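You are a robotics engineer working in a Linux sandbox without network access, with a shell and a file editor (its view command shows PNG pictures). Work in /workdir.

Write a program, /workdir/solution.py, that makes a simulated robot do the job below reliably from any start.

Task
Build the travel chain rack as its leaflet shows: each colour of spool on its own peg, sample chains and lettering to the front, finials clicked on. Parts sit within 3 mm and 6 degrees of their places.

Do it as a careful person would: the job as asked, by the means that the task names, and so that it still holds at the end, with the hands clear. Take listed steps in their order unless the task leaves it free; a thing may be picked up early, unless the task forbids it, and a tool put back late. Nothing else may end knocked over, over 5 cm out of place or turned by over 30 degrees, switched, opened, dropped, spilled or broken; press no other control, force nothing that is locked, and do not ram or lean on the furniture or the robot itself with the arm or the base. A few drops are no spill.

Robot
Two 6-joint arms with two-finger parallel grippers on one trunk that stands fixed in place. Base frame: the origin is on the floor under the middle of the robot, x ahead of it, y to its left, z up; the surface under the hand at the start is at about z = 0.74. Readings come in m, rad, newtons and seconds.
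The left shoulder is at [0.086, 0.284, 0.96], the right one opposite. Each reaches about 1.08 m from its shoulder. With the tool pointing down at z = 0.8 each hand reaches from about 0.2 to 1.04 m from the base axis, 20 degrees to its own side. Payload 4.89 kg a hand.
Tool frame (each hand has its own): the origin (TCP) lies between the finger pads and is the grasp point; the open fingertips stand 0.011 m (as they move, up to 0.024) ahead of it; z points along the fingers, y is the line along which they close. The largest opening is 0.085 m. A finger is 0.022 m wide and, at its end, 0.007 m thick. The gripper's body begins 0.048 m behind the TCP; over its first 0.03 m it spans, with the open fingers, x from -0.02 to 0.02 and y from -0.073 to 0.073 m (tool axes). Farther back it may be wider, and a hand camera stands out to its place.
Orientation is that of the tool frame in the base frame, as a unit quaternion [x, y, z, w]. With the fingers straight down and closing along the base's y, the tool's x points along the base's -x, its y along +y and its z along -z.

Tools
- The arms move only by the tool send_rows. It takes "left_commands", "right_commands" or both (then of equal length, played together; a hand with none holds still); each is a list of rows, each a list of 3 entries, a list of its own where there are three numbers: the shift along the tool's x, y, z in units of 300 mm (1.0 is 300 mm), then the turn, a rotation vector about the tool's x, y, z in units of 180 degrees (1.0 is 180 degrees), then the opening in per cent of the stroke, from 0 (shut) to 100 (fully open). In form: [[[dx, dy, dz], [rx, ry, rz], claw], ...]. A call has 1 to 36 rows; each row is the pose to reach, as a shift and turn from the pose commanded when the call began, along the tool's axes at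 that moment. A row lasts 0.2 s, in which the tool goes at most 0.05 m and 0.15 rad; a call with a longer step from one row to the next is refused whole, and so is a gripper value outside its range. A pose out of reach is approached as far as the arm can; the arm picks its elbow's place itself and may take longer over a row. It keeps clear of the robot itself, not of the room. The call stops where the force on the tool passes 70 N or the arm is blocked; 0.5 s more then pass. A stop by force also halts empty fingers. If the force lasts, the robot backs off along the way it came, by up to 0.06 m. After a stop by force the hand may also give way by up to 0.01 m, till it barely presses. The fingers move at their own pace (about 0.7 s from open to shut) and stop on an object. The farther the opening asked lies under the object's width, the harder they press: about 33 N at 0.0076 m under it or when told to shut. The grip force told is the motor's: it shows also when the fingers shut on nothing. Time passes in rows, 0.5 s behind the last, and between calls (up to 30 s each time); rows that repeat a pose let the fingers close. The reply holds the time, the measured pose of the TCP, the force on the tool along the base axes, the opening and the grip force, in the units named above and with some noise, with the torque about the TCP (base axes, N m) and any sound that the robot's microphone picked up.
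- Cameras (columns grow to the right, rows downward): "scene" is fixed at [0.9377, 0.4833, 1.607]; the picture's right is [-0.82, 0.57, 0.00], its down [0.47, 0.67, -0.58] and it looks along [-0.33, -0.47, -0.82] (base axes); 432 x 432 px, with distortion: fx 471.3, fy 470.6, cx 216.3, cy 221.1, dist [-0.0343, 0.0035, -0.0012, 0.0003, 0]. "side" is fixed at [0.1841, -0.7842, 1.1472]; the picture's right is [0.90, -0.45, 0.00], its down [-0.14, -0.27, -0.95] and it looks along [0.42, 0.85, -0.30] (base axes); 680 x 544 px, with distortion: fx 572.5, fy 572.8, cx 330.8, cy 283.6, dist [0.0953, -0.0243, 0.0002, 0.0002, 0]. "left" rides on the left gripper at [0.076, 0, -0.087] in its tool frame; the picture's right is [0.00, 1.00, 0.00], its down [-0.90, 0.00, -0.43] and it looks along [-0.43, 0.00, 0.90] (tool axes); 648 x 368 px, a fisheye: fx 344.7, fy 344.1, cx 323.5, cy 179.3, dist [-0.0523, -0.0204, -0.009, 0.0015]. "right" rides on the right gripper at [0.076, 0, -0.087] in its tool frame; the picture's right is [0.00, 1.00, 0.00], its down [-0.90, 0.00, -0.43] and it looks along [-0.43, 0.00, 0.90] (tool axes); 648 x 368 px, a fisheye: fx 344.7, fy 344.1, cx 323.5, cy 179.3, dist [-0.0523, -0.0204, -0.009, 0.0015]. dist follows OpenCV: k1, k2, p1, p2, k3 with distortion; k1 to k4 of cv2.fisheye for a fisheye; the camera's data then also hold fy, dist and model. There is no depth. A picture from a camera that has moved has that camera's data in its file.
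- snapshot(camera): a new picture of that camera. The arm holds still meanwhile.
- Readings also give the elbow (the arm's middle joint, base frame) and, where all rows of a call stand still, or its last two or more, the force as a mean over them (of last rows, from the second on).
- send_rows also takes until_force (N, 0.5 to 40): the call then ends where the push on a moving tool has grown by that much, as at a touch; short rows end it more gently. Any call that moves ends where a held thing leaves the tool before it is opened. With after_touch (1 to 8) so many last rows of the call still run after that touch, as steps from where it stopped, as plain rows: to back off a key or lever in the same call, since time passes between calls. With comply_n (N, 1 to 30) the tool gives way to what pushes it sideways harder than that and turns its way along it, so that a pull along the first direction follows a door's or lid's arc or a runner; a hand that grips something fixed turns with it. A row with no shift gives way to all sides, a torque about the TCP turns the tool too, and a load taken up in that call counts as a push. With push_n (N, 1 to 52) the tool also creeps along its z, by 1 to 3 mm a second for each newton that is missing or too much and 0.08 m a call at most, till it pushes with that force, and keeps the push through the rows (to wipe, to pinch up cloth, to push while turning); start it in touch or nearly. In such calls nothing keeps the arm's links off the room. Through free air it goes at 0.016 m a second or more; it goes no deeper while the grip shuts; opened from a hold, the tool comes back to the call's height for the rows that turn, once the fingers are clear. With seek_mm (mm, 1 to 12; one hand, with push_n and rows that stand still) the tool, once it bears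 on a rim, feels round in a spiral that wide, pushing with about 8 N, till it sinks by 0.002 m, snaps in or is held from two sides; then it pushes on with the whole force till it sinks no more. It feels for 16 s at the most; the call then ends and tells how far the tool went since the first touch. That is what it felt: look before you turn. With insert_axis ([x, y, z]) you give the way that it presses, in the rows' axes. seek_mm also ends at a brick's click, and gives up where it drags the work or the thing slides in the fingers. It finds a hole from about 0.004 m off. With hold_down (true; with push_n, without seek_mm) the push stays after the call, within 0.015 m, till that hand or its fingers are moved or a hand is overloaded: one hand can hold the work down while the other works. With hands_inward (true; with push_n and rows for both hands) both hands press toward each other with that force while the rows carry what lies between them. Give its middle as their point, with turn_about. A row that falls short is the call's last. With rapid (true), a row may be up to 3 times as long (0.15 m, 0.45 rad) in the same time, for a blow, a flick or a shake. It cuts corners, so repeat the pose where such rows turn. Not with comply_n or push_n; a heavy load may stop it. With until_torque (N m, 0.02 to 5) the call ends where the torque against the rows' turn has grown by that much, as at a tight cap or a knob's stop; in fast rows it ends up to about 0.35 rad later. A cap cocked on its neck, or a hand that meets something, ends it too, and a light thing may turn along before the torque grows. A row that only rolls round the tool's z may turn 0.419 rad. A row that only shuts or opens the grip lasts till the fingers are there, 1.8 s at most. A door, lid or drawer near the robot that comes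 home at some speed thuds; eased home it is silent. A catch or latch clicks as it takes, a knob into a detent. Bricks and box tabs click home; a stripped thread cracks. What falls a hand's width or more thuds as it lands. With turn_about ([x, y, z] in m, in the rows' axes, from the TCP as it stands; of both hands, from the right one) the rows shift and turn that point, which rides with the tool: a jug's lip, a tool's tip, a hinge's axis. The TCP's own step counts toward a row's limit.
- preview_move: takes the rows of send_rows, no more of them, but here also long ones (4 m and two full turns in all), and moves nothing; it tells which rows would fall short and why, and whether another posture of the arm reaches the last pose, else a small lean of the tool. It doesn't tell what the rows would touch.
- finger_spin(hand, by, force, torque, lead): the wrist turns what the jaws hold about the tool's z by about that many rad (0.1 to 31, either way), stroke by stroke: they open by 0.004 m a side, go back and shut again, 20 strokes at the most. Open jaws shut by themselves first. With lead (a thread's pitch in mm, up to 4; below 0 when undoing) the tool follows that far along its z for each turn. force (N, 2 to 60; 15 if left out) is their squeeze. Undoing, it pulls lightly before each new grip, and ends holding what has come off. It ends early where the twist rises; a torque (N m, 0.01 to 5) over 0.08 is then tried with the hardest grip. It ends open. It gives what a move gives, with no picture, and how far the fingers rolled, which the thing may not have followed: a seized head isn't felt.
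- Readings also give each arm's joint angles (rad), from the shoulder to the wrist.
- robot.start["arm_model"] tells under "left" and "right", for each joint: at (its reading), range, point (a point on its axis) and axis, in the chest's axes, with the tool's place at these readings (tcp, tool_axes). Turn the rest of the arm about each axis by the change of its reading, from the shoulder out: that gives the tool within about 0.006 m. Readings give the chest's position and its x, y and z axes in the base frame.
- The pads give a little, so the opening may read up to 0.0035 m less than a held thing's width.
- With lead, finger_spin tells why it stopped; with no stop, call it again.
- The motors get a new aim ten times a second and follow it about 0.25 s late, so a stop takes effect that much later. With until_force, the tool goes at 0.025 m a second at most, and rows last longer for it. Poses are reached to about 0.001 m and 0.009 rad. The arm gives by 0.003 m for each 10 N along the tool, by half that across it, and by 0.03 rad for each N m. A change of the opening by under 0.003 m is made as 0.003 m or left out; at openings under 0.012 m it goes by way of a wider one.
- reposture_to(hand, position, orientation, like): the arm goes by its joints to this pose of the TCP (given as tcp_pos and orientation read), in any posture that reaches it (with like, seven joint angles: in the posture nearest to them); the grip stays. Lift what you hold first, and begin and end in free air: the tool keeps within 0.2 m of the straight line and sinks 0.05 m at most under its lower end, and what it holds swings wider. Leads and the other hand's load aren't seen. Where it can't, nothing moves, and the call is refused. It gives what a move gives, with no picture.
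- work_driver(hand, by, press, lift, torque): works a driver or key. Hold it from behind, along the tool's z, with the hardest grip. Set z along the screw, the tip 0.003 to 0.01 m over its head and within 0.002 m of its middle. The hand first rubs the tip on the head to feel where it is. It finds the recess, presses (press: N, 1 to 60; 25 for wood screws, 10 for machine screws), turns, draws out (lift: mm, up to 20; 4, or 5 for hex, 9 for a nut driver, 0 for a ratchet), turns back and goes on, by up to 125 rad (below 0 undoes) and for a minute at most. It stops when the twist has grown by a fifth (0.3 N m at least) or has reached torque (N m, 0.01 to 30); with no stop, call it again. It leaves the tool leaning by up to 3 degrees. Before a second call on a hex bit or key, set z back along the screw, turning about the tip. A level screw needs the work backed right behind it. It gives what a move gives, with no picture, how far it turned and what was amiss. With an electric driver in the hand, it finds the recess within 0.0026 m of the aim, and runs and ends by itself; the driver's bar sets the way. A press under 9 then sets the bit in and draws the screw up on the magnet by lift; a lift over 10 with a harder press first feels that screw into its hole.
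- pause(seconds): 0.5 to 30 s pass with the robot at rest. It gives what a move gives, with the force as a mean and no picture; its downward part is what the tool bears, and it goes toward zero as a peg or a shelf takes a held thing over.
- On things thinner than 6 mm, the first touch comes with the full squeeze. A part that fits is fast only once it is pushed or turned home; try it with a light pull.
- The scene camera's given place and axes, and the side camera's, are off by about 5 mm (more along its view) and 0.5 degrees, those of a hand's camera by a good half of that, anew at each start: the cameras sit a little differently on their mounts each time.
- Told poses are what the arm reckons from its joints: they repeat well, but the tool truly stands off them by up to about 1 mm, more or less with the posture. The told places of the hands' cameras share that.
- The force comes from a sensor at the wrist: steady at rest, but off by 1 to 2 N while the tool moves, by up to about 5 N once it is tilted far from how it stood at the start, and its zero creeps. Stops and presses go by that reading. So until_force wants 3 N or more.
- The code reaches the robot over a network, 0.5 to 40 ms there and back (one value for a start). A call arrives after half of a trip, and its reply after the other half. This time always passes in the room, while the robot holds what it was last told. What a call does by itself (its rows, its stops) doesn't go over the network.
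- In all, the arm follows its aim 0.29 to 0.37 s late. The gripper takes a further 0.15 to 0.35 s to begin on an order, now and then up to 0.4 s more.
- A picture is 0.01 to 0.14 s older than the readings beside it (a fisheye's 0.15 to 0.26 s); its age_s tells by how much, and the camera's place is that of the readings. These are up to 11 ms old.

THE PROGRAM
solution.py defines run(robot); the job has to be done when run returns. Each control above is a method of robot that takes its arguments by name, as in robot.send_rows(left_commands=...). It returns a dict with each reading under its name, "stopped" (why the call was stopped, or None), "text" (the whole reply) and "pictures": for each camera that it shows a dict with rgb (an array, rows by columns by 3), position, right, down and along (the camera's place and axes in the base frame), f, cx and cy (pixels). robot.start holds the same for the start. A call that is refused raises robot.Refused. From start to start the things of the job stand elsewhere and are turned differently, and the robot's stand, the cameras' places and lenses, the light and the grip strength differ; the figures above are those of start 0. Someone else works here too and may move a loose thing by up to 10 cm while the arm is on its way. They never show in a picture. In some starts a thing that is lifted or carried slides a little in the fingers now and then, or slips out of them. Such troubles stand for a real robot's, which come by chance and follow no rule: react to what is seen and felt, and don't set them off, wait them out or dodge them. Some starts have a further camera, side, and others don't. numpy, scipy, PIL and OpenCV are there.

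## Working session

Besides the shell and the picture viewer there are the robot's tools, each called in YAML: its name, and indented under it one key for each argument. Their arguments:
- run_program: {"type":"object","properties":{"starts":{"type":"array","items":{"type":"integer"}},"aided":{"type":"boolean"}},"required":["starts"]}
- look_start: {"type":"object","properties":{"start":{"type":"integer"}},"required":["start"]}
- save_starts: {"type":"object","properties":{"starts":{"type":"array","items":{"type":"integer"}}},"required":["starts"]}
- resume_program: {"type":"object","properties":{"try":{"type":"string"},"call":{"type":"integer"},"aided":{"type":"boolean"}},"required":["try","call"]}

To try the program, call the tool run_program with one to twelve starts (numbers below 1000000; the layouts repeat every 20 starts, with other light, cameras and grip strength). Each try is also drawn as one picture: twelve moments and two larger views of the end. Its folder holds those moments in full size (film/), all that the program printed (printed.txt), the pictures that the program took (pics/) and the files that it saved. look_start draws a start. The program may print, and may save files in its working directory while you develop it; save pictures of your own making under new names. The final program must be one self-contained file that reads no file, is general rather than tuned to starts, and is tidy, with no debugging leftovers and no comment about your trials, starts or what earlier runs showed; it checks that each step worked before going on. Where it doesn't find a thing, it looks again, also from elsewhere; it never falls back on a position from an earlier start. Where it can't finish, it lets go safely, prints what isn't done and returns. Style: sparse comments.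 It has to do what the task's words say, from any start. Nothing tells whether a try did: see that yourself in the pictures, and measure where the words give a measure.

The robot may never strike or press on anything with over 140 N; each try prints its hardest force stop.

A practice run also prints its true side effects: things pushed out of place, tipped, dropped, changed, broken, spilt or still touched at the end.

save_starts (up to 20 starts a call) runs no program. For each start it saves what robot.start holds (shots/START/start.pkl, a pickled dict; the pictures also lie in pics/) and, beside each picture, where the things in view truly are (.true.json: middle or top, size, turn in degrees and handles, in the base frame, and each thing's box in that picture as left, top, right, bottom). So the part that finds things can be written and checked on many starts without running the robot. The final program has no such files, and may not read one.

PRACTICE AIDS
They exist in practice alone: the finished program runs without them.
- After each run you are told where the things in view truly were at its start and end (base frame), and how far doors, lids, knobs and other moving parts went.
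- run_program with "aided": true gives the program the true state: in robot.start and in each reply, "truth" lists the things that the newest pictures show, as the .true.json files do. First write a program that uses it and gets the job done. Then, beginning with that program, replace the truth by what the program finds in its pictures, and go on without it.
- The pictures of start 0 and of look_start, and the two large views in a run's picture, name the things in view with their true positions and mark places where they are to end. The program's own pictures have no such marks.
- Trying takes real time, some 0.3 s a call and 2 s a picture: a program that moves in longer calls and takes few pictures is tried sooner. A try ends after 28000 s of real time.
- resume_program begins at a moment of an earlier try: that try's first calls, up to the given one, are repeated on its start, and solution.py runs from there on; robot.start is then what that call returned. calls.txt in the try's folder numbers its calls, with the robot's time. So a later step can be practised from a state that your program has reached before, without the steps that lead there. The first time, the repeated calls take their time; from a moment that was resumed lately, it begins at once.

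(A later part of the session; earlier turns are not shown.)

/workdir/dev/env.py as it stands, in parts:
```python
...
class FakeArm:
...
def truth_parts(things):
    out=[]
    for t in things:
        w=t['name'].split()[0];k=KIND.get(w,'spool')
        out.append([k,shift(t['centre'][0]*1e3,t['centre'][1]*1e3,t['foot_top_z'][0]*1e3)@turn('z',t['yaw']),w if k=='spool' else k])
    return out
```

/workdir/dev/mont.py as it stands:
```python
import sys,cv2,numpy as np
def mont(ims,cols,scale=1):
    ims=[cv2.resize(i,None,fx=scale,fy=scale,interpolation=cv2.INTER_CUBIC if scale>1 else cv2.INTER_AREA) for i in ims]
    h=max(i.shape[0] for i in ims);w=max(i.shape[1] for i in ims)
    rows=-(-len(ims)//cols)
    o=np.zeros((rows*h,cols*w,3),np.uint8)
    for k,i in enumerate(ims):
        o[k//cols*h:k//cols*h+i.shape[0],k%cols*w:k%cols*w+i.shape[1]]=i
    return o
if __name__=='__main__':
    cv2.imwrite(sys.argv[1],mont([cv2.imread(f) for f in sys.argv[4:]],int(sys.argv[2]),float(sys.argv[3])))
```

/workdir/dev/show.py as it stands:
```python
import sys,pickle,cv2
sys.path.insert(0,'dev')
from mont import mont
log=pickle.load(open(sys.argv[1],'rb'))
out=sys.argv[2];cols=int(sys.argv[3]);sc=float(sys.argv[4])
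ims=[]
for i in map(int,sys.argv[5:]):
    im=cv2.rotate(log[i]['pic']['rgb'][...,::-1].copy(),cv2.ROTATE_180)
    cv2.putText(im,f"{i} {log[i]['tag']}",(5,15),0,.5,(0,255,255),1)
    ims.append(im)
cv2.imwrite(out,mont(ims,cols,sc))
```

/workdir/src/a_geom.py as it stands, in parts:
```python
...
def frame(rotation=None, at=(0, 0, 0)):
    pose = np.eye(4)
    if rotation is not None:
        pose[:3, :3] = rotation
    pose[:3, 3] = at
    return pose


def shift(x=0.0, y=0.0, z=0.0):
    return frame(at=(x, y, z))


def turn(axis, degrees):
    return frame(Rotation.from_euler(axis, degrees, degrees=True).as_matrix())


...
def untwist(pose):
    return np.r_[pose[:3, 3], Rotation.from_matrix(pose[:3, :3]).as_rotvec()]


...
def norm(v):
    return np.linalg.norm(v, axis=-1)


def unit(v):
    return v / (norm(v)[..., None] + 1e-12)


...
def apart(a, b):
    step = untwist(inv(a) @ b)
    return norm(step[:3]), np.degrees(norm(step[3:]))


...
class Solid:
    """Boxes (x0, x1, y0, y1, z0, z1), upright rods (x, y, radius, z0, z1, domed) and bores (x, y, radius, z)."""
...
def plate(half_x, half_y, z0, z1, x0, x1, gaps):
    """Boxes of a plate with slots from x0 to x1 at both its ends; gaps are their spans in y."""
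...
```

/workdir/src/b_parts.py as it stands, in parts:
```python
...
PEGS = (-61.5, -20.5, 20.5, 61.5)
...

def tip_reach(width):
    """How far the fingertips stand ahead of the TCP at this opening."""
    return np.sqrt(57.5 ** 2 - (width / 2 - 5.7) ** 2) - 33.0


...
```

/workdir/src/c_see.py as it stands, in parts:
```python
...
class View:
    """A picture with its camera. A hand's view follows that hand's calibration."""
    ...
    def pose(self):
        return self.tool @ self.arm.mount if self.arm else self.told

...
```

View /workdir/v/a.png

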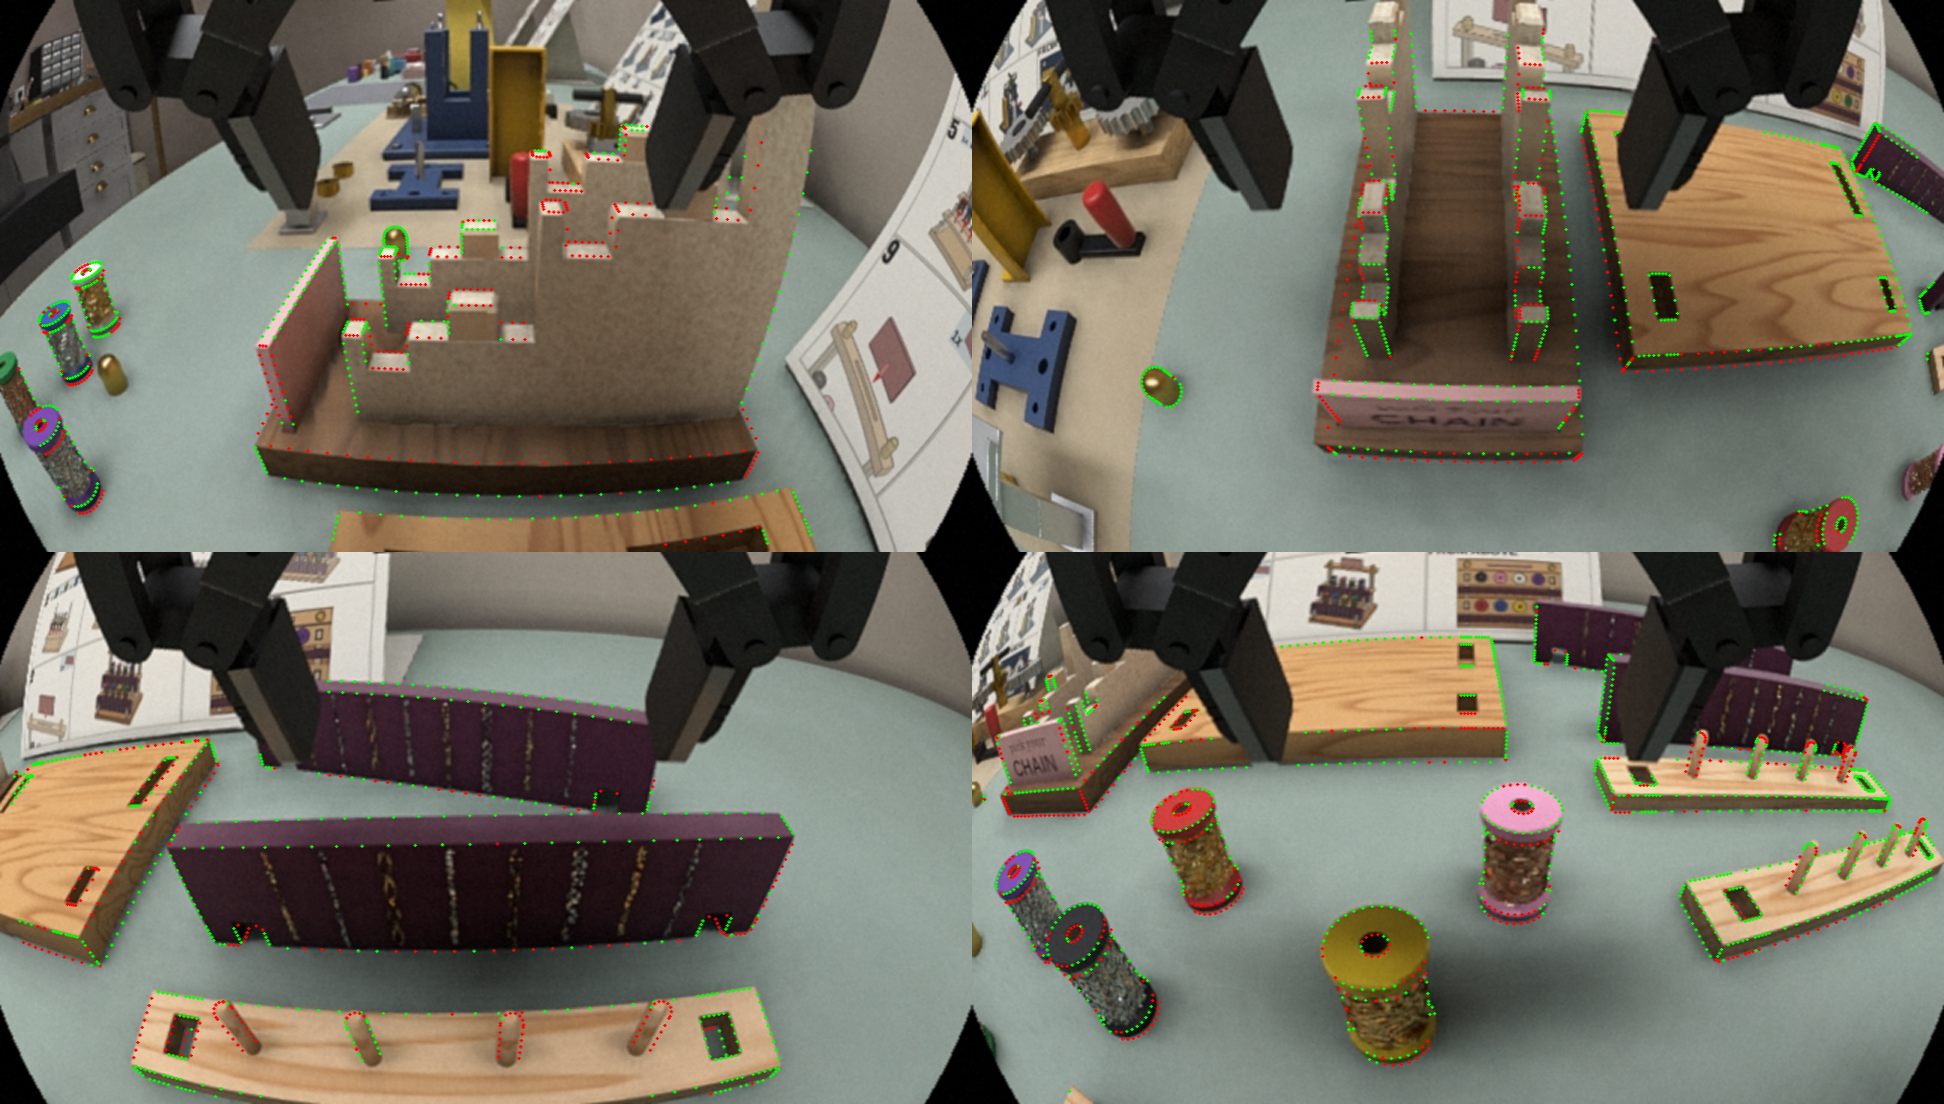

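```bash
cd /workdir && python3 - <<'E'
s=open('src/b_parts.py').read()
a=s.index('PEGS =');b=s.index('def tip_reach')
s=s[:a]+'''PEGS = (-60.5, -20.2, 20.2, 60.5)
SOLIDS = {
    'base': Solid([(-110, 110, -80, 80, 0, 7)] + plate(110, 80, 7, 21, 84.2, 95.8, [(-62.7, -37.3), (11.3, 60.7)])),
    'cheek': Solid([(-5, 5, *span) for span in (
        (-62, -38, 0, 13), (12, 60, 0, 13), (-76, -69.2, 13, 53), (-69.2, -53.2, 13, 39), (-53.2, -10.3, 13, 53),
        (-39, -23, 53, 66), (-10.3, -3.8, 13, 98), (-3.8, 12.2, 13, 84), (12.2, 56, 13, 98), (27, 43, 98, 111),
        (56, 76, 13, 183))], [(0, 66, 3, 183, 205.6, 1)]),
    'shelf': Solid(plate(110, 17, 0, 10, 84.1, 95.9, [(-8.8, 8.8)]), [(x, 0, 3, 10, 36, 1) for x in PEGS]),
    'bar': Solid([(-110, 110, -7, 7, 14, 52), (-83.5, 83.5, -7, 7, 0, 14),
                  (-110, -96.5, -7, 7, 0, 14), (96.5, 110, -7, 7, 0, 14)]),
    'rail': Solid([(-110, 110, -12, 12, 0, 5), (-110, -45.6, -12, 12, 5, 14), (45.6, 110, -12, 12, 5, 14),
                   (-45.6, 45.6, -12, -3.1, 5, 14), (-45.6, 45.6, 3.1, 12, 5, 14)],
                  bores=[(x, 0, 3.7, z) for x in (-90, 90) for z in (0, 14)]),
    'spool': Solid(rods=[(0, 0, 13.5, 0, 4.5, 0), (0, 0, 12.2, 4.5, 38.5, 0), (0, 0, 13.5, 38.5, 43, 0)],
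                   bores=[(0, 0, 3.5, 0), (0, 0, 3.5, 43)]),
    'finial': Solid(rods=[(0, 0, 8, 0, 22, 1)]),
    'sign': Solid([(-45, 45, -2.5, 2.5, 0, 50)]),
    'stand': Solid([(-55, 55, -115, 80, 0, 19)]),
}
MOUNT = shift(76.3, 0, -86.8) @ turn('y', -25.5) @ turn('z', 90)


'''+s[b:]
open('src/b_parts.py','w').write(s)
E
cat > src/e_arm.py <<'E'
# ---------------------------------------------------------------- arms

def tool_down(at, yaw=0.0, lean=0.0):
    """A tool pose whose camera looks toward yaw; lean swings the fingers that way."""
    return shift(*at) @ turn('z', yaw) @ turn('y', 180 - lean)


class Arm:
    LINKS, WRIST, SIDESTEP, LENGTH = (425.0, 392.0), 100.0, 134.0, 242.0

    def __init__(self, robot, side):
        self.robot, self.side = robot, side
        self.outward = 1 if side == 'left' else -1
        self.mount = MOUNT.copy()
        self.root = 1000 * (np.array(robot.start['chest position']) + (0.06, 0.42 * self.outward, 0))
        self.read(robot.start)
        self.opening = self.width

    def read(self, reply):
        def told(name):
            return np.array(reply[f'{self.side}_{name}'], float)
        self.pose = frame(Rotation.from_quat(told('orientation')).as_matrix(), 1000 * told('tcp_pos'))
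        self.width = 1000 * float(told('gripper_width'))
        self.force = told('mean force' if f'{self.side}_mean force' in reply else 'wrist_force')
        self.reply = reply

    def plane(self, wrist):
        """The way out along the arm and the way across it."""
        flat = (wrist - self.root)[:2]
        angle = np.arctan2(flat[1], flat[0]) + self.outward * np.arcsin(min(1, self.SIDESTEP / norm(flat)))
        return np.array([np.cos(angle), np.sin(angle), 0]), np.array([-np.sin(angle), np.cos(angle), 0])

    def stance(self, tool):
        """Wrist centre, finger direction and roll: straight lines in these stay within the joints' ranges."""
        z = tool[:3, 2]
        wrist = tool[:3, 3] - self.LENGTH * z
        ahead = unit(np.cross(z, self.plane(wrist)[1]))
        return np.r_[wrist, z, np.arctan2(-tool[:3, 0] @ np.cross(z, ahead), -tool[:3, 0] @ ahead)]

    def tool_at(self, stance):
        z = unit(stance[3:6])
        ahead = unit(np.cross(z, self.plane(stance[:3])[1]))
        x = -np.cos(stance[6]) * ahead - np.sin(stance[6]) * np.cross(z, ahead)
        return frame(np.array([x, np.cross(z, x), z]).T, stance[:3] + self.LENGTH * z)

    def between(self, a, b, step=45.0, swing=8.0):
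        start, end = self.stance(a), self.stance(b)
        count = 1
        while True:
            poses = [self.tool_at(start + (end - start) * k / count) for k in range(count + 1)]
            excess = np.max([np.divide(apart(p, q), (step, swing)) for p, q in zip(poses, poses[1:])])
            if excess <= 1:
                return poses[1:]
            count = int(np.ceil(count * excess))

    def send(self, poses, origin=None, **options):
        """Plays the poses as rows; tells whether all of them ran."""
        origin = self.pose if origin is None else origin
        claw = float(np.clip(self.opening / 0.853, 0, 100))
        for first in range(0, len(poses), 36):
            batch = poses[first:first + 36]
            steps = [untwist(inv(origin) @ pose) for pose in batch]
            rows = [[(s[:3] / 300).tolist(), (s[3:] / np.pi).tolist(), claw] for s in steps]
            self.read(self.robot.send_rows(**{f'{self.side}_commands': rows}, **options))
            if self.reply['stopped']:
                return False
            origin = batch[-1]
        return True

    def go(self, *stops, step=45.0, **options):
        stops = [self.pose, *stops]
        return self.send([p for a, b in zip(stops, stops[1:]) for p in self.between(a, b, step)], **options)

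    def open(self, opening):
        self.opening = opening
        self.send([self.pose])

    def look(self):
        return View(self.robot.snapshot(camera=self.side)['pictures'][self.side], self)


E
cat src/[a-e]*.py > solution.py; cat >> solution.py <<'E'
def run(robot):
    import pickle,time
    t0=time.time()
    L,R=Arm(robot,'left'),Arm(robot,'right')
    log=[]
    def snap(A,tag):
        p=robot.snapshot(camera=A.side)['pictures'][A.side]
        log.append(dict(tag=tag,pic=p,pose=A.pose,width=A.width,side=A.side,q=A.reply[A.side+'_joint angles'],st=A.stance(A.pose)))
    for A,tour in ((L,[(680,380,1070,-90,0),(690,300,1070,0,-5),(600,230,1060,50,-5),(480,280,1050,0,-15)]),
        (R,[(700,-200,1060,90,0),(650,-60,1060,0,-10),(480,-30,1050,0,-15),(430,-270,1050,0,-15),(600,-330,1050,0,-15),(790,-330,1070,0,0),(760,-220,1070,-90,-10)])):
        A.opening=85.3
        for k,(x,y,z,yaw,lean) in enumerate(tour):
            T=tool_down((x,y,z),yaw,lean)
            A.go(*([shift(z=max(0,1060-A.pose[2,3]))@A.pose] if k==0 else []),T)
            if apart(A.pose,T)[0]>3: print(A.side,k,apart(A.pose,T),A.reply['stopped'])
            snap(A,'survey')
        if A is L: A.go(tool_down((330,620,1100)))
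    pickle.dump(log,open('log.pkl','wb')); print(round(time.time()-t0))
E
python3 - <<'E'
import sys; sys.path.insert(0,'dev')
from env import *
class Rb: start=pickle.load(open('shots/0/start.pkl','rb'))
for s in ('left','right'):
    A=Arm(Rb,s);print(A.stance(A.pose),apart(A.pose,A.tool_at(A.stance(A.pose))),len(A.between(A.pose,tool_down((600,0,1000),90,-10))))
print(tool_down((0,0,0),0,10))
E
```

```text
[ 660.9   399.2  1244.7     0.      0.     -1.      0.19] (np.float64(2.419255906715989e-10), np.float64(1.0520680238866331e-11)) 12
[ 679.5  -187.8  1236.5     0.      0.     -1.      0.15] (np.float64(2.4203927750932053e-10), np.float64(8.713129549873765e-12)) 12
[[-0.98  0.    0.17  0.  ]
 [ 0.    1.    0.    0.  ]
 [-0.17  0.   -0.98  0.  ]
 [ 0.    0.    0.    1.  ]]
```

run_program:
  starts: [2,4,9,13,15,16]

```text
start 2: the program ran to its end; ended at 29 s after 23 calls; force stops 0; side effects: none; picture: runs/006_start2/film.png
truly, at the start (base frame, m): travel rack base middle [0.739, 0.005, 0.75], turned 78.0 degrees; stepped plywood cheek middle [0.779, 0.253, 0.849], turned -95.0 degrees; stepped plywood cheek middle [0.773, 0.193, 0.849], turned -95.0 degrees; peg shelf middle [0.479, -0.024, 0.758], turned 77.0 degrees; velvet sample bar middle [0.8, -0.245, 0.766], turned -90.0 degrees; peg shelf middle [0.597, -0.295, 0.758], turned -55.0 degrees; velvet sample bar middle [0.95, -0.247, 0.766], turned 129.0 degrees; red painted spool middle [0.594, 0.033, 0.762], turned 91.0 degrees; blue painted spool middle [0.533, 0.221, 0.762], turned 99.0 degrees; yellow painted spool middle [0.587, -0.148, 0.762], turned 86.0 degrees; green painted spool middle [0.615, 0.197, 0.762], turned 88.0 degrees; black painted spool middle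 [0.573, 0.129, 0.762], turned 103.0 degrees; pink painted spool middle [0.594, -0.042, 0.762], turned 114.0 degrees; white painted spool middle [0.525, 0.328, 0.762], turned 95.0 degrees; purple painted spool middle [0.607, 0.077, 0.762], turned 90.0 degrees; grooved top rail middle [0.737, -0.282, 0.747], turned 88.0 degrees
truly, at the end (base frame, m): travel rack base middle [0.739, 0.005, 0.75], turned 78.0 degrees; stepped plywood cheek middle [0.779, 0.253, 0.849], turned -95.0 degrees; stepped plywood cheek middle [0.773, 0.193, 0.849], turned -95.0 degrees; peg shelf middle [0.479, -0.024, 0.758], turned 77.0 degrees; velvet sample bar middle [0.8, -0.245, 0.766], turned -90.0 degrees; peg shelf middle [0.597, -0.295, 0.758], turned -55.0 degrees; velvet sample bar middle [0.95, -0.247, 0.766], turned 129.0 degrees; red painted spool middle [0.594, 0.033, 0.762], turned 91.0 degrees; blue painted spool middle [0.533, 0.221, 0.762], turned 99.0 degrees; yellow painted spool middle [0.587, -0.148, 0.762], turned 86.0 degrees; green painted spool middle [0.615, 0.197, 0.762], turned 88.0 degrees; black painted spool middle [0.573, 0.129, 0.762], turned 103.0 degrees; pink painted spool middle [0.594, -0.042, 0.762], turned 114.0 degrees; white painted spool middle [0.525, 0.328, 0.762], turned 95.0 degrees; purple painted spool middle [0.607, 0.077, 0.762], turned 90.0 degrees; grooved top rail middle [0.737, -0.282, 0.747], turned 88.0 degrees
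45

start 4: the program ran to its end; ended at 29 s after 23 calls; force stops 0; side effects: none; picture: runs/006_start4/film.png
truly, at the start (base frame, m): travel rack base middle [0.808, -0.052, 0.75], turned -90.0 degrees; stepped plywood cheek middle [0.816, 0.177, 0.849], turned -89.0 degrees; stepped plywood cheek middle [0.817, 0.117, 0.849], turned -89.0 degrees; peg shelf middle [0.574, -0.278, 0.758], turned -44.0 degrees; velvet sample bar middle [0.825, -0.295, 0.766], turned -89.0 degrees; peg shelf middle [0.717, -0.292, 0.758], turned -87.0 degrees; velvet sample bar middle [0.992, -0.336, 0.766], turned 24.0 degrees; red painted spool middle [0.693, -0.024, 0.762], turned 81.0 degrees; blue painted spool middle [0.586, 0.22, 0.762], turned 55.0 degrees; yellow painted spool middle [0.592, -0.1, 0.762], turned 126.0 degrees; green painted spool middle [0.559, 0.121, 0.762], turned 106.0 degrees; black painted spool middle [0.64, 0.136, 0.762], turned -142.0 degrees; pink painted spool middle [0.669, -0.111, 0.762], turned 78.0 degrees; white painted spool middle [0.672, 0.276, 0.762], turned 117.0 degrees; purple painted spool middle [0.573, -0.039, 0.762], turned 166.0 degrees; grooved top rail middle [0.778, -0.29, 0.747], turned -92.0 degrees
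truly, at the end (base frame, m): travel rack base middle [0.808, -0.052, 0.75], turned -90.0 degrees; stepped plywood cheek middle [0.816, 0.177, 0.849], turned -89.0 degrees; stepped plywood cheek middle [0.817, 0.117, 0.849], turned -89.0 degrees; peg shelf middle [0.574, -0.278, 0.758], turned -44.0 degrees; velvet sample bar middle [0.825, -0.295, 0.766], turned -89.0 degrees; peg shelf middle [0.717, -0.292, 0.758], turned -87.0 degrees; velvet sample bar middle [0.992, -0.336, 0.766], turned 24.0 degrees; red painted spool middle [0.693, -0.024, 0.762], turned 81.0 degrees; blue painted spool middle [0.586, 0.22, 0.762], turned 55.0 degrees; yellow painted spool middle [0.592, -0.1, 0.762], turned 126.0 degrees; green painted spool middle [0.559, 0.121, 0.762], turned 106.0 degrees; black painted spool middle [0.64, 0.136, 0.762], turned -142.0 degrees; pink painted spool middle [0.669, -0.111, 0.762], turned 78.0 degrees; white painted spool middle [0.672, 0.276, 0.762], turned 117.0 degrees; purple painted spool middle [0.573, -0.039, 0.762], turned 166.0 degrees; grooved top rail middle [0.778, -0.29, 0.747], turned -92.0 degrees
49

start 9: the program ran to its end; ended at 29 s after 23 calls; force stops 0; side effects: none; picture: runs/006_start9/film.png
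truly, at the start (base frame, m): travel rack base middle [0.762, 0.006, 0.75], turned -99.0 degrees; stepped plywood cheek middle [0.816, 0.255, 0.849], turned -82.0 degrees; stepped plywood cheek middle [0.824, 0.195, 0.849], turned -82.0 degrees; peg shelf middle [0.471, -0.194, 0.758], turned 89.0 degrees; velvet sample bar middle [0.809, -0.284, 0.766], turned -95.0 degrees; peg shelf middle [0.577, -0.359, 0.758], turned -109.0 degrees; velvet sample bar middle [0.963, -0.295, 0.766], turned -37.0 degrees; red painted spool middle [0.614, 0.015, 0.762], turned 117.0 degrees; blue painted spool middle [0.552, 0.148, 0.762], turned -127.0 degrees; yellow painted spool middle [0.561, -0.131, 0.762], turned 20.0 degrees; green painted spool middle [0.495, 0.143, 0.762], turned 85.0 degrees; black painted spool middle [0.622, 0.16, 0.762], turned 65.0 degrees; pink painted spool middle [0.568, -0.054, 0.762], turned 106.0 degrees; white painted spool middle [0.538, 0.33, 0.762], turned 44.0 degrees; purple painted spool middle [0.603, 0.084, 0.762], turned 118.0 degrees; grooved top rail middle [0.76, -0.243, 0.747], turned -87.0 degrees
truly, at the end (base frame, m): travel rack base middle [0.762, 0.006, 0.75], turned -99.0 degrees; stepped plywood cheek middle [0.816, 0.255, 0.849], turned -82.0 degrees; stepped plywood cheek middle [0.824, 0.195, 0.849], turned -82.0 degrees; peg shelf middle [0.471, -0.194, 0.758], turned 89.0 degrees; velvet sample bar middle [0.809, -0.284, 0.766], turned -95.0 degrees; peg shelf middle [0.577, -0.359, 0.758], turned -109.0 degrees; velvet sample bar middle [0.963, -0.295, 0.766], turned -37.0 degrees; red painted spool middle [0.614, 0.015, 0.762], turned 117.0 degrees; blue painted spool middle [0.552, 0.148, 0.762], turned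 -127.0 degrees; yellow painted spool middle [0.561, -0.131, 0.762], turned 20.0 degrees; green painted spool middle [0.495, 0.143, 0.762], turned 85.0 degrees; black painted spool middle [0.622, 0.16, 0.762], turned 65.0 degrees; pink painted spool middle [0.568, -0.054, 0.762], turned 106.0 degrees; white painted spool middle [0.538, 0.33, 0.762], turned 44.0 degrees; purple painted spool middle [0.603, 0.084, 0.762], turned 118.0 degrees; grooved top rail middle [0.76, -0.243, 0.747], turned -87.0 degrees
42

start 13: the program ran to its end; ended at 31 s after 23 calls; force stops 0; side effects: none; picture: runs/006_start13/film.png
truly, at the start (base frame, m): travel rack base middle [0.718, -0.059, 0.75], turned -90.0 degrees; stepped plywood cheek middle [0.764, 0.194, 0.849], turned -100.0 degrees; stepped plywood cheek middle [0.754, 0.135, 0.849], turned -100.0 degrees; peg shelf middle [0.52, -0.268, 0.758], turned 88.0 degrees; velvet sample bar middle [0.903, -0.401, 0.766], turned 14.0 degrees; peg shelf middle [0.686, -0.306, 0.758], turned -89.0 degrees; velvet sample bar middle [0.902, -0.336, 0.766], turned -3.0 degrees; red painted spool middle [0.554, -0.056, 0.762], turned -103.0 degrees; blue painted spool middle [0.501, 0.149, 0.762], turned 120.0 degrees; yellow painted spool middle [0.595, -0.222, 0.762], turned -168.0 degrees; green painted spool middle [0.587, 0.18, 0.762], turned 96.0 degrees; black painted spool middle [0.544, 0.053, 0.762], turned 89.0 degrees; pink painted spool middle [0.565, -0.121, 0.762], turned -86.0 degrees; white painted spool middle [0.598, 0.266, 0.762], turned 94.0 degrees; purple painted spool middle [0.601, 0.048, 0.762], turned 58.0 degrees; grooved top rail middle [0.738, -0.295, 0.747], turned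 -90.0 degrees
truly, at the end (base frame, m): travel rack base middle [0.718, -0.059, 0.75], turned -90.0 degrees; stepped plywood cheek middle [0.764, 0.194, 0.849], turned -100.0 degrees; stepped plywood cheek middle [0.754, 0.135, 0.849], turned -100.0 degrees; peg shelf middle [0.52, -0.268, 0.758], turned 88.0 degrees; velvet sample bar middle [0.903, -0.401, 0.766], turned 14.0 degrees; peg shelf middle [0.686, -0.306, 0.758], turned -89.0 degrees; velvet sample bar middle [0.902, -0.336, 0.766], turned -3.0 degrees; red painted spool middle [0.554, -0.056, 0.762], turned -103.0 degrees; blue painted spool middle [0.501, 0.149, 0.762], turned 120.0 degrees; yellow painted spool middle [0.595, -0.222, 0.762], turned -168.0 degrees; green painted spool middle [0.587, 0.18, 0.762], turned 96.0 degrees; black painted spool middle [0.544, 0.053, 0.762], turned 89.0 degrees; pink painted spool middle [0.565, -0.121, 0.762], turned -86.0 degrees; white painted spool middle [0.598, 0.266, 0.762], turned 94.0 degrees; purple painted spool middle [0.601, 0.048, 0.762], turned 58.0 degrees; grooved top rail middle [0.738, -0.295, 0.747], turned -90.0 degrees
44

start 15: the program ran to its end; ended at 30 s after 23 calls; force stops 0; side effects: none; picture: runs/006_start15/film.png
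truly, at the start (base frame, m): travel rack base middle [0.799, -0.1, 0.75], turned -93.0 degrees; stepped plywood cheek middle [0.838, 0.159, 0.849], turned -89.0 degrees; stepped plywood cheek middle [0.839, 0.099, 0.849], turned -89.0 degrees; peg shelf middle [0.622, -0.388, 0.758], turned 116.0 degrees; velvet sample bar middle [0.837, -0.44, 0.766], turned -87.0 degrees; peg shelf middle [0.727, -0.361, 0.758], turned -90.0 degrees; velvet sample bar middle [1.037, -0.394, 0.766], turned 16.0 degrees; red painted spool middle [0.605, -0.062, 0.762], turned 66.0 degrees; blue painted spool middle [0.586, 0.107, 0.762], turned 90.0 degrees; yellow painted spool middle [0.598, -0.184, 0.762], turned 96.0 degrees; green painted spool middle [0.66, 0.132, 0.762], turned 67.0 degrees; black painted spool middle [0.67, 0.064, 0.762], turned 89.0 degrees; pink painted spool middle [0.654, -0.108, 0.762], turned 86.0 degrees; white painted spool middle [0.571, 0.21, 0.762], turned 76.0 degrees; purple painted spool middle [0.59, -0.123, 0.762], turned -97.0 degrees; grooved top rail middle [0.793, -0.386, 0.747], turned -88.0 degrees
truly, at the end (base frame, m): travel rack base middle [0.799, -0.1, 0.75], turned -93.0 degrees; stepped plywood cheek middle [0.838, 0.159, 0.849], turned -89.0 degrees; stepped plywood cheek middle [0.839, 0.099, 0.849], turned -89.0 degrees; peg shelf middle [0.622, -0.388, 0.758], turned 116.0 degrees; velvet sample bar middle [0.837, -0.44, 0.766], turned -87.0 degrees; peg shelf middle [0.727, -0.361, 0.758], turned -90.0 degrees; velvet sample bar middle [1.037, -0.394, 0.766], turned 16.0 degrees; red painted spool middle [0.605, -0.062, 0.762], turned 66.0 degrees; blue painted spool middle [0.586, 0.107, 0.762], turned 90.0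 degrees; yellow painted spool middle [0.598, -0.184, 0.762], turned 96.0 degrees; green painted spool middle [0.66, 0.132, 0.762], turned 67.0 degrees; black painted spool middle [0.67, 0.064, 0.762], turned 89.0 degrees; pink painted spool middle [0.654, -0.108, 0.762], turned 86.0 degrees; white painted spool middle [0.571, 0.21, 0.762], turned 76.0 degrees; purple painted spool middle [0.59, -0.123, 0.762], turned -97.0 degrees; grooved top rail middle [0.793, -0.386, 0.747], turned -88.0 degrees
42

start 16: the program ran to its end; ended at 30 s after 23 calls; force stops 0; side effects: none; picture: runs/006_start16/film.png
truly, at the start (base frame, m): travel rack base middle [0.791, -0.039, 0.75], turned 92.0 degrees; stepped plywood cheek middle [0.865, 0.204, 0.849], turned -95.0 degrees; stepped plywood cheek middle [0.859, 0.145, 0.849], turned -95.0 degrees; peg shelf middle [0.669, -0.29, 0.758], turned -82.0 degrees; velvet sample bar middle [0.84, -0.29, 0.766], turned -94.0 degrees; peg shelf middle [0.564, -0.269, 0.758], turned -97.0 degrees; velvet sample bar middle [0.921, -0.243, 0.766], turned -84.0 degrees; red painted spool middle [0.65, -0.018, 0.762], turned -60.0 degrees; blue painted spool middle [0.564, 0.132, 0.762], turned 14.0 degrees; yellow painted spool middle [0.63, -0.13, 0.762], turned 86.0 degrees; green painted spool middle [0.688, 0.154, 0.762], turned 97.0 degrees; black painted spool middle [0.583, -0.023, 0.762], turned 120.0 degrees; pink painted spool middle [0.623, -0.079, 0.762], turned 78.0 degrees; white painted spool middle [0.682, 0.292, 0.762], turned 66.0 degrees; purple painted spool middle [0.604, 0.043, 0.762], turned 101.0 degrees; grooved top rail middle [0.746, -0.33, 0.747], turned -90.0 degrees
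truly, at the end (base frame, m): travel rack base middle [0.791, -0.039, 0.75], turned 92.0 degrees; stepped plywood cheek middle [0.865, 0.204, 0.849], turned -95.0 degrees; stepped plywood cheek middle [0.859, 0.145, 0.849], turned -95.0 degrees; peg shelf middle [0.669, -0.29, 0.758], turned -82.0 degrees; velvet sample bar middle [0.84, -0.29, 0.766], turned -94.0 degrees; peg shelf middle [0.564, -0.269, 0.758], turned -97.0 degrees; velvet sample bar middle [0.921, -0.243, 0.766], turned -84.0 degrees; red painted spool middle [0.65, -0.018, 0.762], turned -60.0 degrees; blue painted spool middle [0.564, 0.132, 0.762], turned 14.0 degrees; yellow painted spool middle [0.63, -0.13, 0.762], turned 86.0 degrees; green painted spool middle [0.688, 0.154, 0.762], turned 97.0 degrees; black painted spool middle [0.583, -0.023, 0.762], turned 120.0 degrees; pink painted spool middle [0.623, -0.079, 0.762], turned 78.0 degrees; white painted spool middle [0.682, 0.292, 0.762], turned 66.0 degrees; purple painted spool middle [0.604, 0.043, 0.762], turned 101.0 degrees; grooved top rail middle [0.746, -0.33, 0.747], turned -90.0 degrees
49
```

run_program:
  starts: [3,10,12,17,18]

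```text
start 3: the program ran to its end; ended at 31 s after 23 calls; force stops 0; side effects: none; picture: runs/007_start3/film.png
truly, at the start (base frame, m): travel rack base middle [0.723, -0.004, 0.75], turned 18.0 degrees; stepped plywood cheek middle [0.771, 0.248, 0.849], turned -88.0 degrees; stepped plywood cheek middle [0.774, 0.188, 0.849], turned -88.0 degrees; peg shelf middle [0.4, -0.138, 0.758], turned -89.0 degrees; velvet sample bar middle [0.741, -0.326, 0.766], turned 84.0 degrees; peg shelf middle [0.492, -0.297, 0.758], turned 89.0 degrees; velvet sample bar middle [0.875, -0.32, 0.766], turned 59.0 degrees; red painted spool middle [0.545, 0.025, 0.762], turned 84.0 degrees; blue painted spool middle [0.486, 0.214, 0.762], turned 106.0 degrees; yellow painted spool middle [0.608, -0.158, 0.762], turned -114.0 degrees; green painted spool middle [0.564, 0.212, 0.762], turned -44.0 degrees; black painted spool middle [0.623, 0.213, 0.762], turned 91.0 degrees; pink painted spool middle [0.511, -0.046, 0.762], turned 98.0 degrees; white painted spool middle [0.417, 0.236, 0.762], turned 111.0 degrees; purple painted spool middle [0.582, 0.141, 0.762], turned 98.0 degrees; grooved top rail middle [0.623, -0.335, 0.747], turned 50.0 degrees
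truly, at the end (base frame, m): travel rack base middle [0.723, -0.004, 0.75], turned 18.0 degrees; stepped plywood cheek middle [0.771, 0.248, 0.849], turned -88.0 degrees; stepped plywood cheek middle [0.774, 0.188, 0.849], turned -88.0 degrees; peg shelf middle [0.4, -0.138, 0.758], turned -89.0 degrees; velvet sample bar middle [0.741, -0.326, 0.766], turned 84.0 degrees; peg shelf middle [0.492, -0.297, 0.758], turned 89.0 degrees; velvet sample bar middle [0.875, -0.32, 0.766], turned 59.0 degrees; red painted spool middle [0.545, 0.025, 0.762], turned 84.0 degrees; blue painted spool middle [0.486, 0.214, 0.762], turned 106.0 degrees; yellow painted spool middle [0.608, -0.158, 0.762], turned -114.0 degrees; green painted spool middle [0.564, 0.212, 0.762], turned -44.0 degrees; black painted spool middle [0.623, 0.213, 0.762], turned 91.0 degrees; pink painted spool middle [0.511, -0.046, 0.762], turned 98.0 degrees; white painted spool middle [0.417, 0.236, 0.762], turned 111.0 degrees; purple painted spool middle [0.582, 0.141, 0.762], turned 98.0 degrees; grooved top rail middle [0.623, -0.335, 0.747], turned 50.0 degrees
60

start 10: the program ran to its end; ended at 29 s after 23 calls; force stops 0; side effects: none; picture: runs/007_start10/film.png
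truly, at the start (base frame, m): travel rack base middle [0.637, 0.105, 0.75], turned -82.0 degrees; stepped plywood cheek middle [0.689, 0.345, 0.849], turned -83.0 degrees; stepped plywood cheek middle [0.697, 0.285, 0.849], turned -83.0 degrees; peg shelf middle [0.381, -0.14, 0.758], turned 132.0 degrees; velvet sample bar middle [0.673, -0.2, 0.766], turned -91.0 degrees; peg shelf middle [0.566, -0.192, 0.758], turned -85.0 degrees; velvet sample bar middle [0.776, -0.11, 0.766], turned 88.0 degrees; red painted spool middle [0.48, 0.117, 0.762], turned 102.0 degrees; blue painted spool middle [0.403, 0.313, 0.762], turned 97.0 degrees; yellow painted spool middle [0.442, 0.016, 0.762], turned 70.0 degrees; green painted spool middle [0.418, 0.242, 0.762], turned 105.0 degrees; black painted spool middle [0.518, 0.296, 0.762], turned 100.0 degrees; pink painted spool middle [0.501, 0.003, 0.762], turned 62.0 degrees; white painted spool middle [0.456, 0.331, 0.762], turned -59.0 degrees; purple painted spool middle [0.453, 0.188, 0.762], turned -145.0 degrees; grooved top rail middle [0.626, -0.15, 0.747], turned -88.0 degrees
truly, at the end (base frame, m): travel rack base middle [0.637, 0.105, 0.75], turned -82.0 degrees; stepped plywood cheek middle [0.689, 0.345, 0.849], turned -83.0 degrees; stepped plywood cheek middle [0.697, 0.285, 0.849], turned -83.0 degrees; peg shelf middle [0.381, -0.14, 0.758], turned 132.0 degrees; velvet sample bar middle [0.673, -0.2, 0.766], turned -91.0 degrees; peg shelf middle [0.566, -0.192, 0.758], turned -85.0 degrees; velvet sample bar middle [0.776, -0.11, 0.766], turned 88.0 degrees; red painted spool middle [0.48, 0.117, 0.762], turned 102.0 degrees; blue painted spool middle [0.403, 0.313, 0.762], turned 97.0 degrees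; yellow painted spool middle [0.442, 0.016, 0.762], turned 70.0 degrees; green painted spool middle [0.418, 0.242, 0.762], turned 105.0 degrees; black painted spool middle [0.518, 0.296, 0.762], turned 100.0 degrees; pink painted spool middle [0.501, 0.003, 0.762], turned 62.0 degrees; white painted spool middle [0.456, 0.331, 0.762], turned -59.0 degrees; purple painted spool middle [0.453, 0.188, 0.762], turned -145.0 degrees; grooved top rail middle [0.626, -0.15, 0.747], turned -88.0 degrees
54

start 12: the program ran to its end; ended at 29 s after 23 calls; force stops 0; side effects: none; picture: runs/007_start12/film.png
truly, at the start (base frame, m): travel rack base middle [0.711, 0.1, 0.75], turned 171.0 degrees; stepped plywood cheek middle [0.758, 0.335, 0.849], turned -85.0 degrees; stepped plywood cheek middle [0.763, 0.276, 0.849], turned -85.0 degrees; peg shelf middle [0.622, -0.185, 0.758], turned -91.0 degrees; velvet sample bar middle [0.757, -0.174, 0.766], turned -101.0 degrees; peg shelf middle [0.488, -0.168, 0.758], turned -135.0 degrees; velvet sample bar middle [0.814, -0.17, 0.766], turned -89.0 degrees; red painted spool middle [0.518, 0.133, 0.762], turned 99.0 degrees; blue painted spool middle [0.604, 0.261, 0.762], turned 57.0 degrees; yellow painted spool middle [0.531, 0.025, 0.762], turned 85.0 degrees; green painted spool middle [0.442, 0.23, 0.762], turned 111.0 degrees; black painted spool middle [0.537, 0.239, 0.762], turned 66.0 degrees; pink painted spool middle [0.538, 0.071, 0.762], turned 173.0 degrees; white painted spool middle [0.465, 0.317, 0.762], turned 93.0 degrees; purple painted spool middle [0.555, 0.187, 0.762], turned 59.0 degrees; grooved top rail middle [0.678, -0.164, 0.747], turned -94.0 degrees
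truly, at the end (base frame, m): travel rack base middle [0.711, 0.1, 0.75], turned 171.0 degrees; stepped plywood cheek middle [0.758, 0.335, 0.849], turned -85.0 degrees; stepped plywood cheek middle [0.763, 0.276, 0.849], turned -85.0 degrees; peg shelf middle [0.622, -0.185, 0.758], turned -91.0 degrees; velvet sample bar middle [0.757, -0.174, 0.766], turned -101.0 degrees; peg shelf middle [0.488, -0.168, 0.758], turned -135.0 degrees; velvet sample bar middle [0.814, -0.17, 0.766], turned -89.0 degrees; red painted spool middle [0.518, 0.133, 0.762], turned 99.0 degrees; blue painted spool middle [0.604, 0.261, 0.762], turned 57.0 degrees; yellow painted spool middle [0.531, 0.025, 0.762], turned 85.0 degrees; green painted spool middle [0.442, 0.23, 0.762], turned 111.0 degrees; black painted spool middle [0.537, 0.239, 0.762], turned 66.0 degrees; pink painted spool middle [0.538, 0.071, 0.762], turned 173.0 degrees; white painted spool middle [0.465, 0.317, 0.762], turned 93.0 degrees; purple painted spool middle [0.555, 0.187, 0.762], turned 59.0 degrees; grooved top rail middle [0.678, -0.164, 0.747], turned -94.0 degrees
54

start 17: the program ran to its end; ended at 31 s after 23 calls; force stops 0; side effects: none; picture: runs/007_start17/film.png
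truly, at the start (base frame, m): travel rack base middle [0.654, -0.095, 0.75], turned -98.0 degrees; stepped plywood cheek middle [0.656, 0.129, 0.849], turned -92.0 degrees; stepped plywood cheek middle [0.654, 0.069, 0.849], turned -92.0 degrees; peg shelf middle [0.401, -0.393, 0.758], turned -24.0 degrees; velvet sample bar middle [0.7, -0.357, 0.766], turned -102.0 degrees; peg shelf middle [0.565, -0.381, 0.758], turned -94.0 degrees; velvet sample bar middle [0.768, -0.345, 0.766], turned -90.0 degrees; red painted spool middle [0.496, -0.078, 0.762], turned 96.0 degrees; blue painted spool middle [0.441, 0.17, 0.762], turned 110.0 degrees; yellow painted spool middle [0.433, -0.162, 0.762], turned 95.0 degrees; green painted spool middle [0.407, 0.032, 0.762], turned 69.0 degrees; black painted spool middle [0.46, 0.036, 0.762], turned 71.0 degrees; pink painted spool middle [0.505, -0.194, 0.762], turned 106.0 degrees; white painted spool middle [0.447, 0.227, 0.762], turned 62.0 degrees; purple painted spool middle [0.443, -0.04, 0.762], turned -63.0 degrees; grooved top rail middle [0.642, -0.361, 0.747], turned -90.0 degrees
truly, at the end (base frame, m): travel rack base middle [0.654, -0.095, 0.75], turned -98.0 degrees; stepped plywood cheek middle [0.656, 0.129, 0.849], turned -92.0 degrees; stepped plywood cheek middle [0.654, 0.069, 0.849], turned -92.0 degrees; peg shelf middle [0.401, -0.393, 0.758], turned -24.0 degrees; velvet sample bar middle [0.7, -0.357, 0.766], turned -102.0 degrees; peg shelf middle [0.565, -0.381, 0.758], turned -94.0 degrees; velvet sample bar middle [0.768, -0.345, 0.766], turned -90.0 degrees; red painted spool middle [0.496, -0.078, 0.762], turned 96.0 degrees; blue painted spool middle [0.441, 0.17, 0.762], turned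 110.0 degrees; yellow painted spool middle [0.433, -0.162, 0.762], turned 95.0 degrees; green painted spool middle [0.407, 0.032, 0.762], turned 69.0 degrees; black painted spool middle [0.46, 0.036, 0.762], turned 71.0 degrees; pink painted spool middle [0.505, -0.194, 0.762], turned 106.0 degrees; white painted spool middle [0.447, 0.227, 0.762], turned 62.0 degrees; purple painted spool middle [0.443, -0.04, 0.762], turned -63.0 degrees; grooved top rail middle [0.642, -0.361, 0.747], turned -90.0 degrees
57

start 18: the program ran to its end; ended at 30 s after 23 calls; force stops 0; side effects: none; picture: runs/007_start18/film.png
truly, at the start (base frame, m): travel rack base middle [0.695, 0.011, 0.75], turned -94.0 degrees; stepped plywood cheek middle [0.744, 0.236, 0.849], turned -97.0 degrees; stepped plywood cheek middle [0.736, 0.176, 0.849], turned -97.0 degrees; peg shelf middle [0.579, -0.255, 0.758], turned -92.0 degrees; velvet sample bar middle [0.751, -0.276, 0.766], turned -104.0 degrees; peg shelf middle [0.48, -0.27, 0.758], turned 74.0 degrees; velvet sample bar middle [0.817, -0.185, 0.766], turned -93.0 degrees; red painted spool middle [0.541, 0.04, 0.762], turned 88.0 degrees; blue painted spool middle [0.471, 0.261, 0.762], turned 80.0 degrees; yellow painted spool middle [0.491, -0.074, 0.762], turned 40.0 degrees; green painted spool middle [0.455, 0.088, 0.762], turned -158.0 degrees; black painted spool middle [0.576, 0.158, 0.762], turned 97.0 degrees; pink painted spool middle [0.553, -0.026, 0.762], turned 31.0 degrees; white painted spool middle [0.645, 0.363, 0.762], turned 101.0 degrees; purple painted spool middle [0.534, 0.091, 0.762], turned 95.0 degrees; grooved top rail middle [0.682, -0.278, 0.747], turned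 -89.0 degrees
truly, at the end (base frame, m): travel rack base middle [0.695, 0.011, 0.75], turned -94.0 degrees; stepped plywood cheek middle [0.744, 0.236, 0.849], turned -97.0 degrees; stepped plywood cheek middle [0.736, 0.176, 0.849], turned -97.0 degrees; peg shelf middle [0.579, -0.255, 0.758], turned -92.0 degrees; velvet sample bar middle [0.751, -0.276, 0.766], turned -104.0 degrees; peg shelf middle [0.48, -0.27, 0.758], turned 74.0 degrees; velvet sample bar middle [0.817, -0.185, 0.766], turned -93.0 degrees; red painted spool middle [0.541, 0.04, 0.762], turned 88.0 degrees; blue painted spool middle [0.471, 0.261, 0.762], turned 80.0 degrees; yellow painted spool middle [0.491, -0.074, 0.762], turned 40.0 degrees; green painted spool middle [0.455, 0.088, 0.762], turned -158.0 degrees; black painted spool middle [0.576, 0.158, 0.762], turned 97.0 degrees; pink painted spool middle [0.553, -0.026, 0.762], turned 31.0 degrees; white painted spool middle [0.645, 0.363, 0.762], turned 101.0 degrees; purple painted spool middle [0.534, 0.091, 0.762], turned 95.0 degrees; grooved top rail middle [0.682, -0.278, 0.747], turned -89.0 degrees
57
```

```bash
cd /workdir && cat >> dev/env.py <<'E'
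def load(path):
    log=pickle.load(open(path,'rb'));arms={s:FakeArm(s) for s in('left','right')};V=[]
    for l in log:
        a=arms[l['side']];a.width=l['width'];a.pose=l['pose'];v=View(l['pic'],a);v.log=l;V.append(v)
    return V,arms
def truth_of(s): return truth_parts(json.load(open(f'/workdir/shots/{s%20}/pics/000_scene.true.json'))['things'])
SURV={int(f.split('start')[1].split('/')[0]):f for f in sorted(glob.glob('/workdir/runs/00[67]_*/log.pkl'))}
E
python3 - <<'E'
import sys; sys.path.insert(0,'dev')
from env import *
ims=[]
for s,f in SURV.items():
    V,_=load(f)
    im=cv2.rotate(V[1].rgb[...,::-1].copy(),cv2.ROTATE_180);cv2.putText(im,str(s),(5,20),0,.7,(0,255,255),2);ims.append(im)
cv2.imwrite('v/b.png',mont(ims,3,.9))
E
python3 dev/show.py runs/006_start16/log.pkl v/a.png 3 .9 {0..10}
```

```text
(no output)
```

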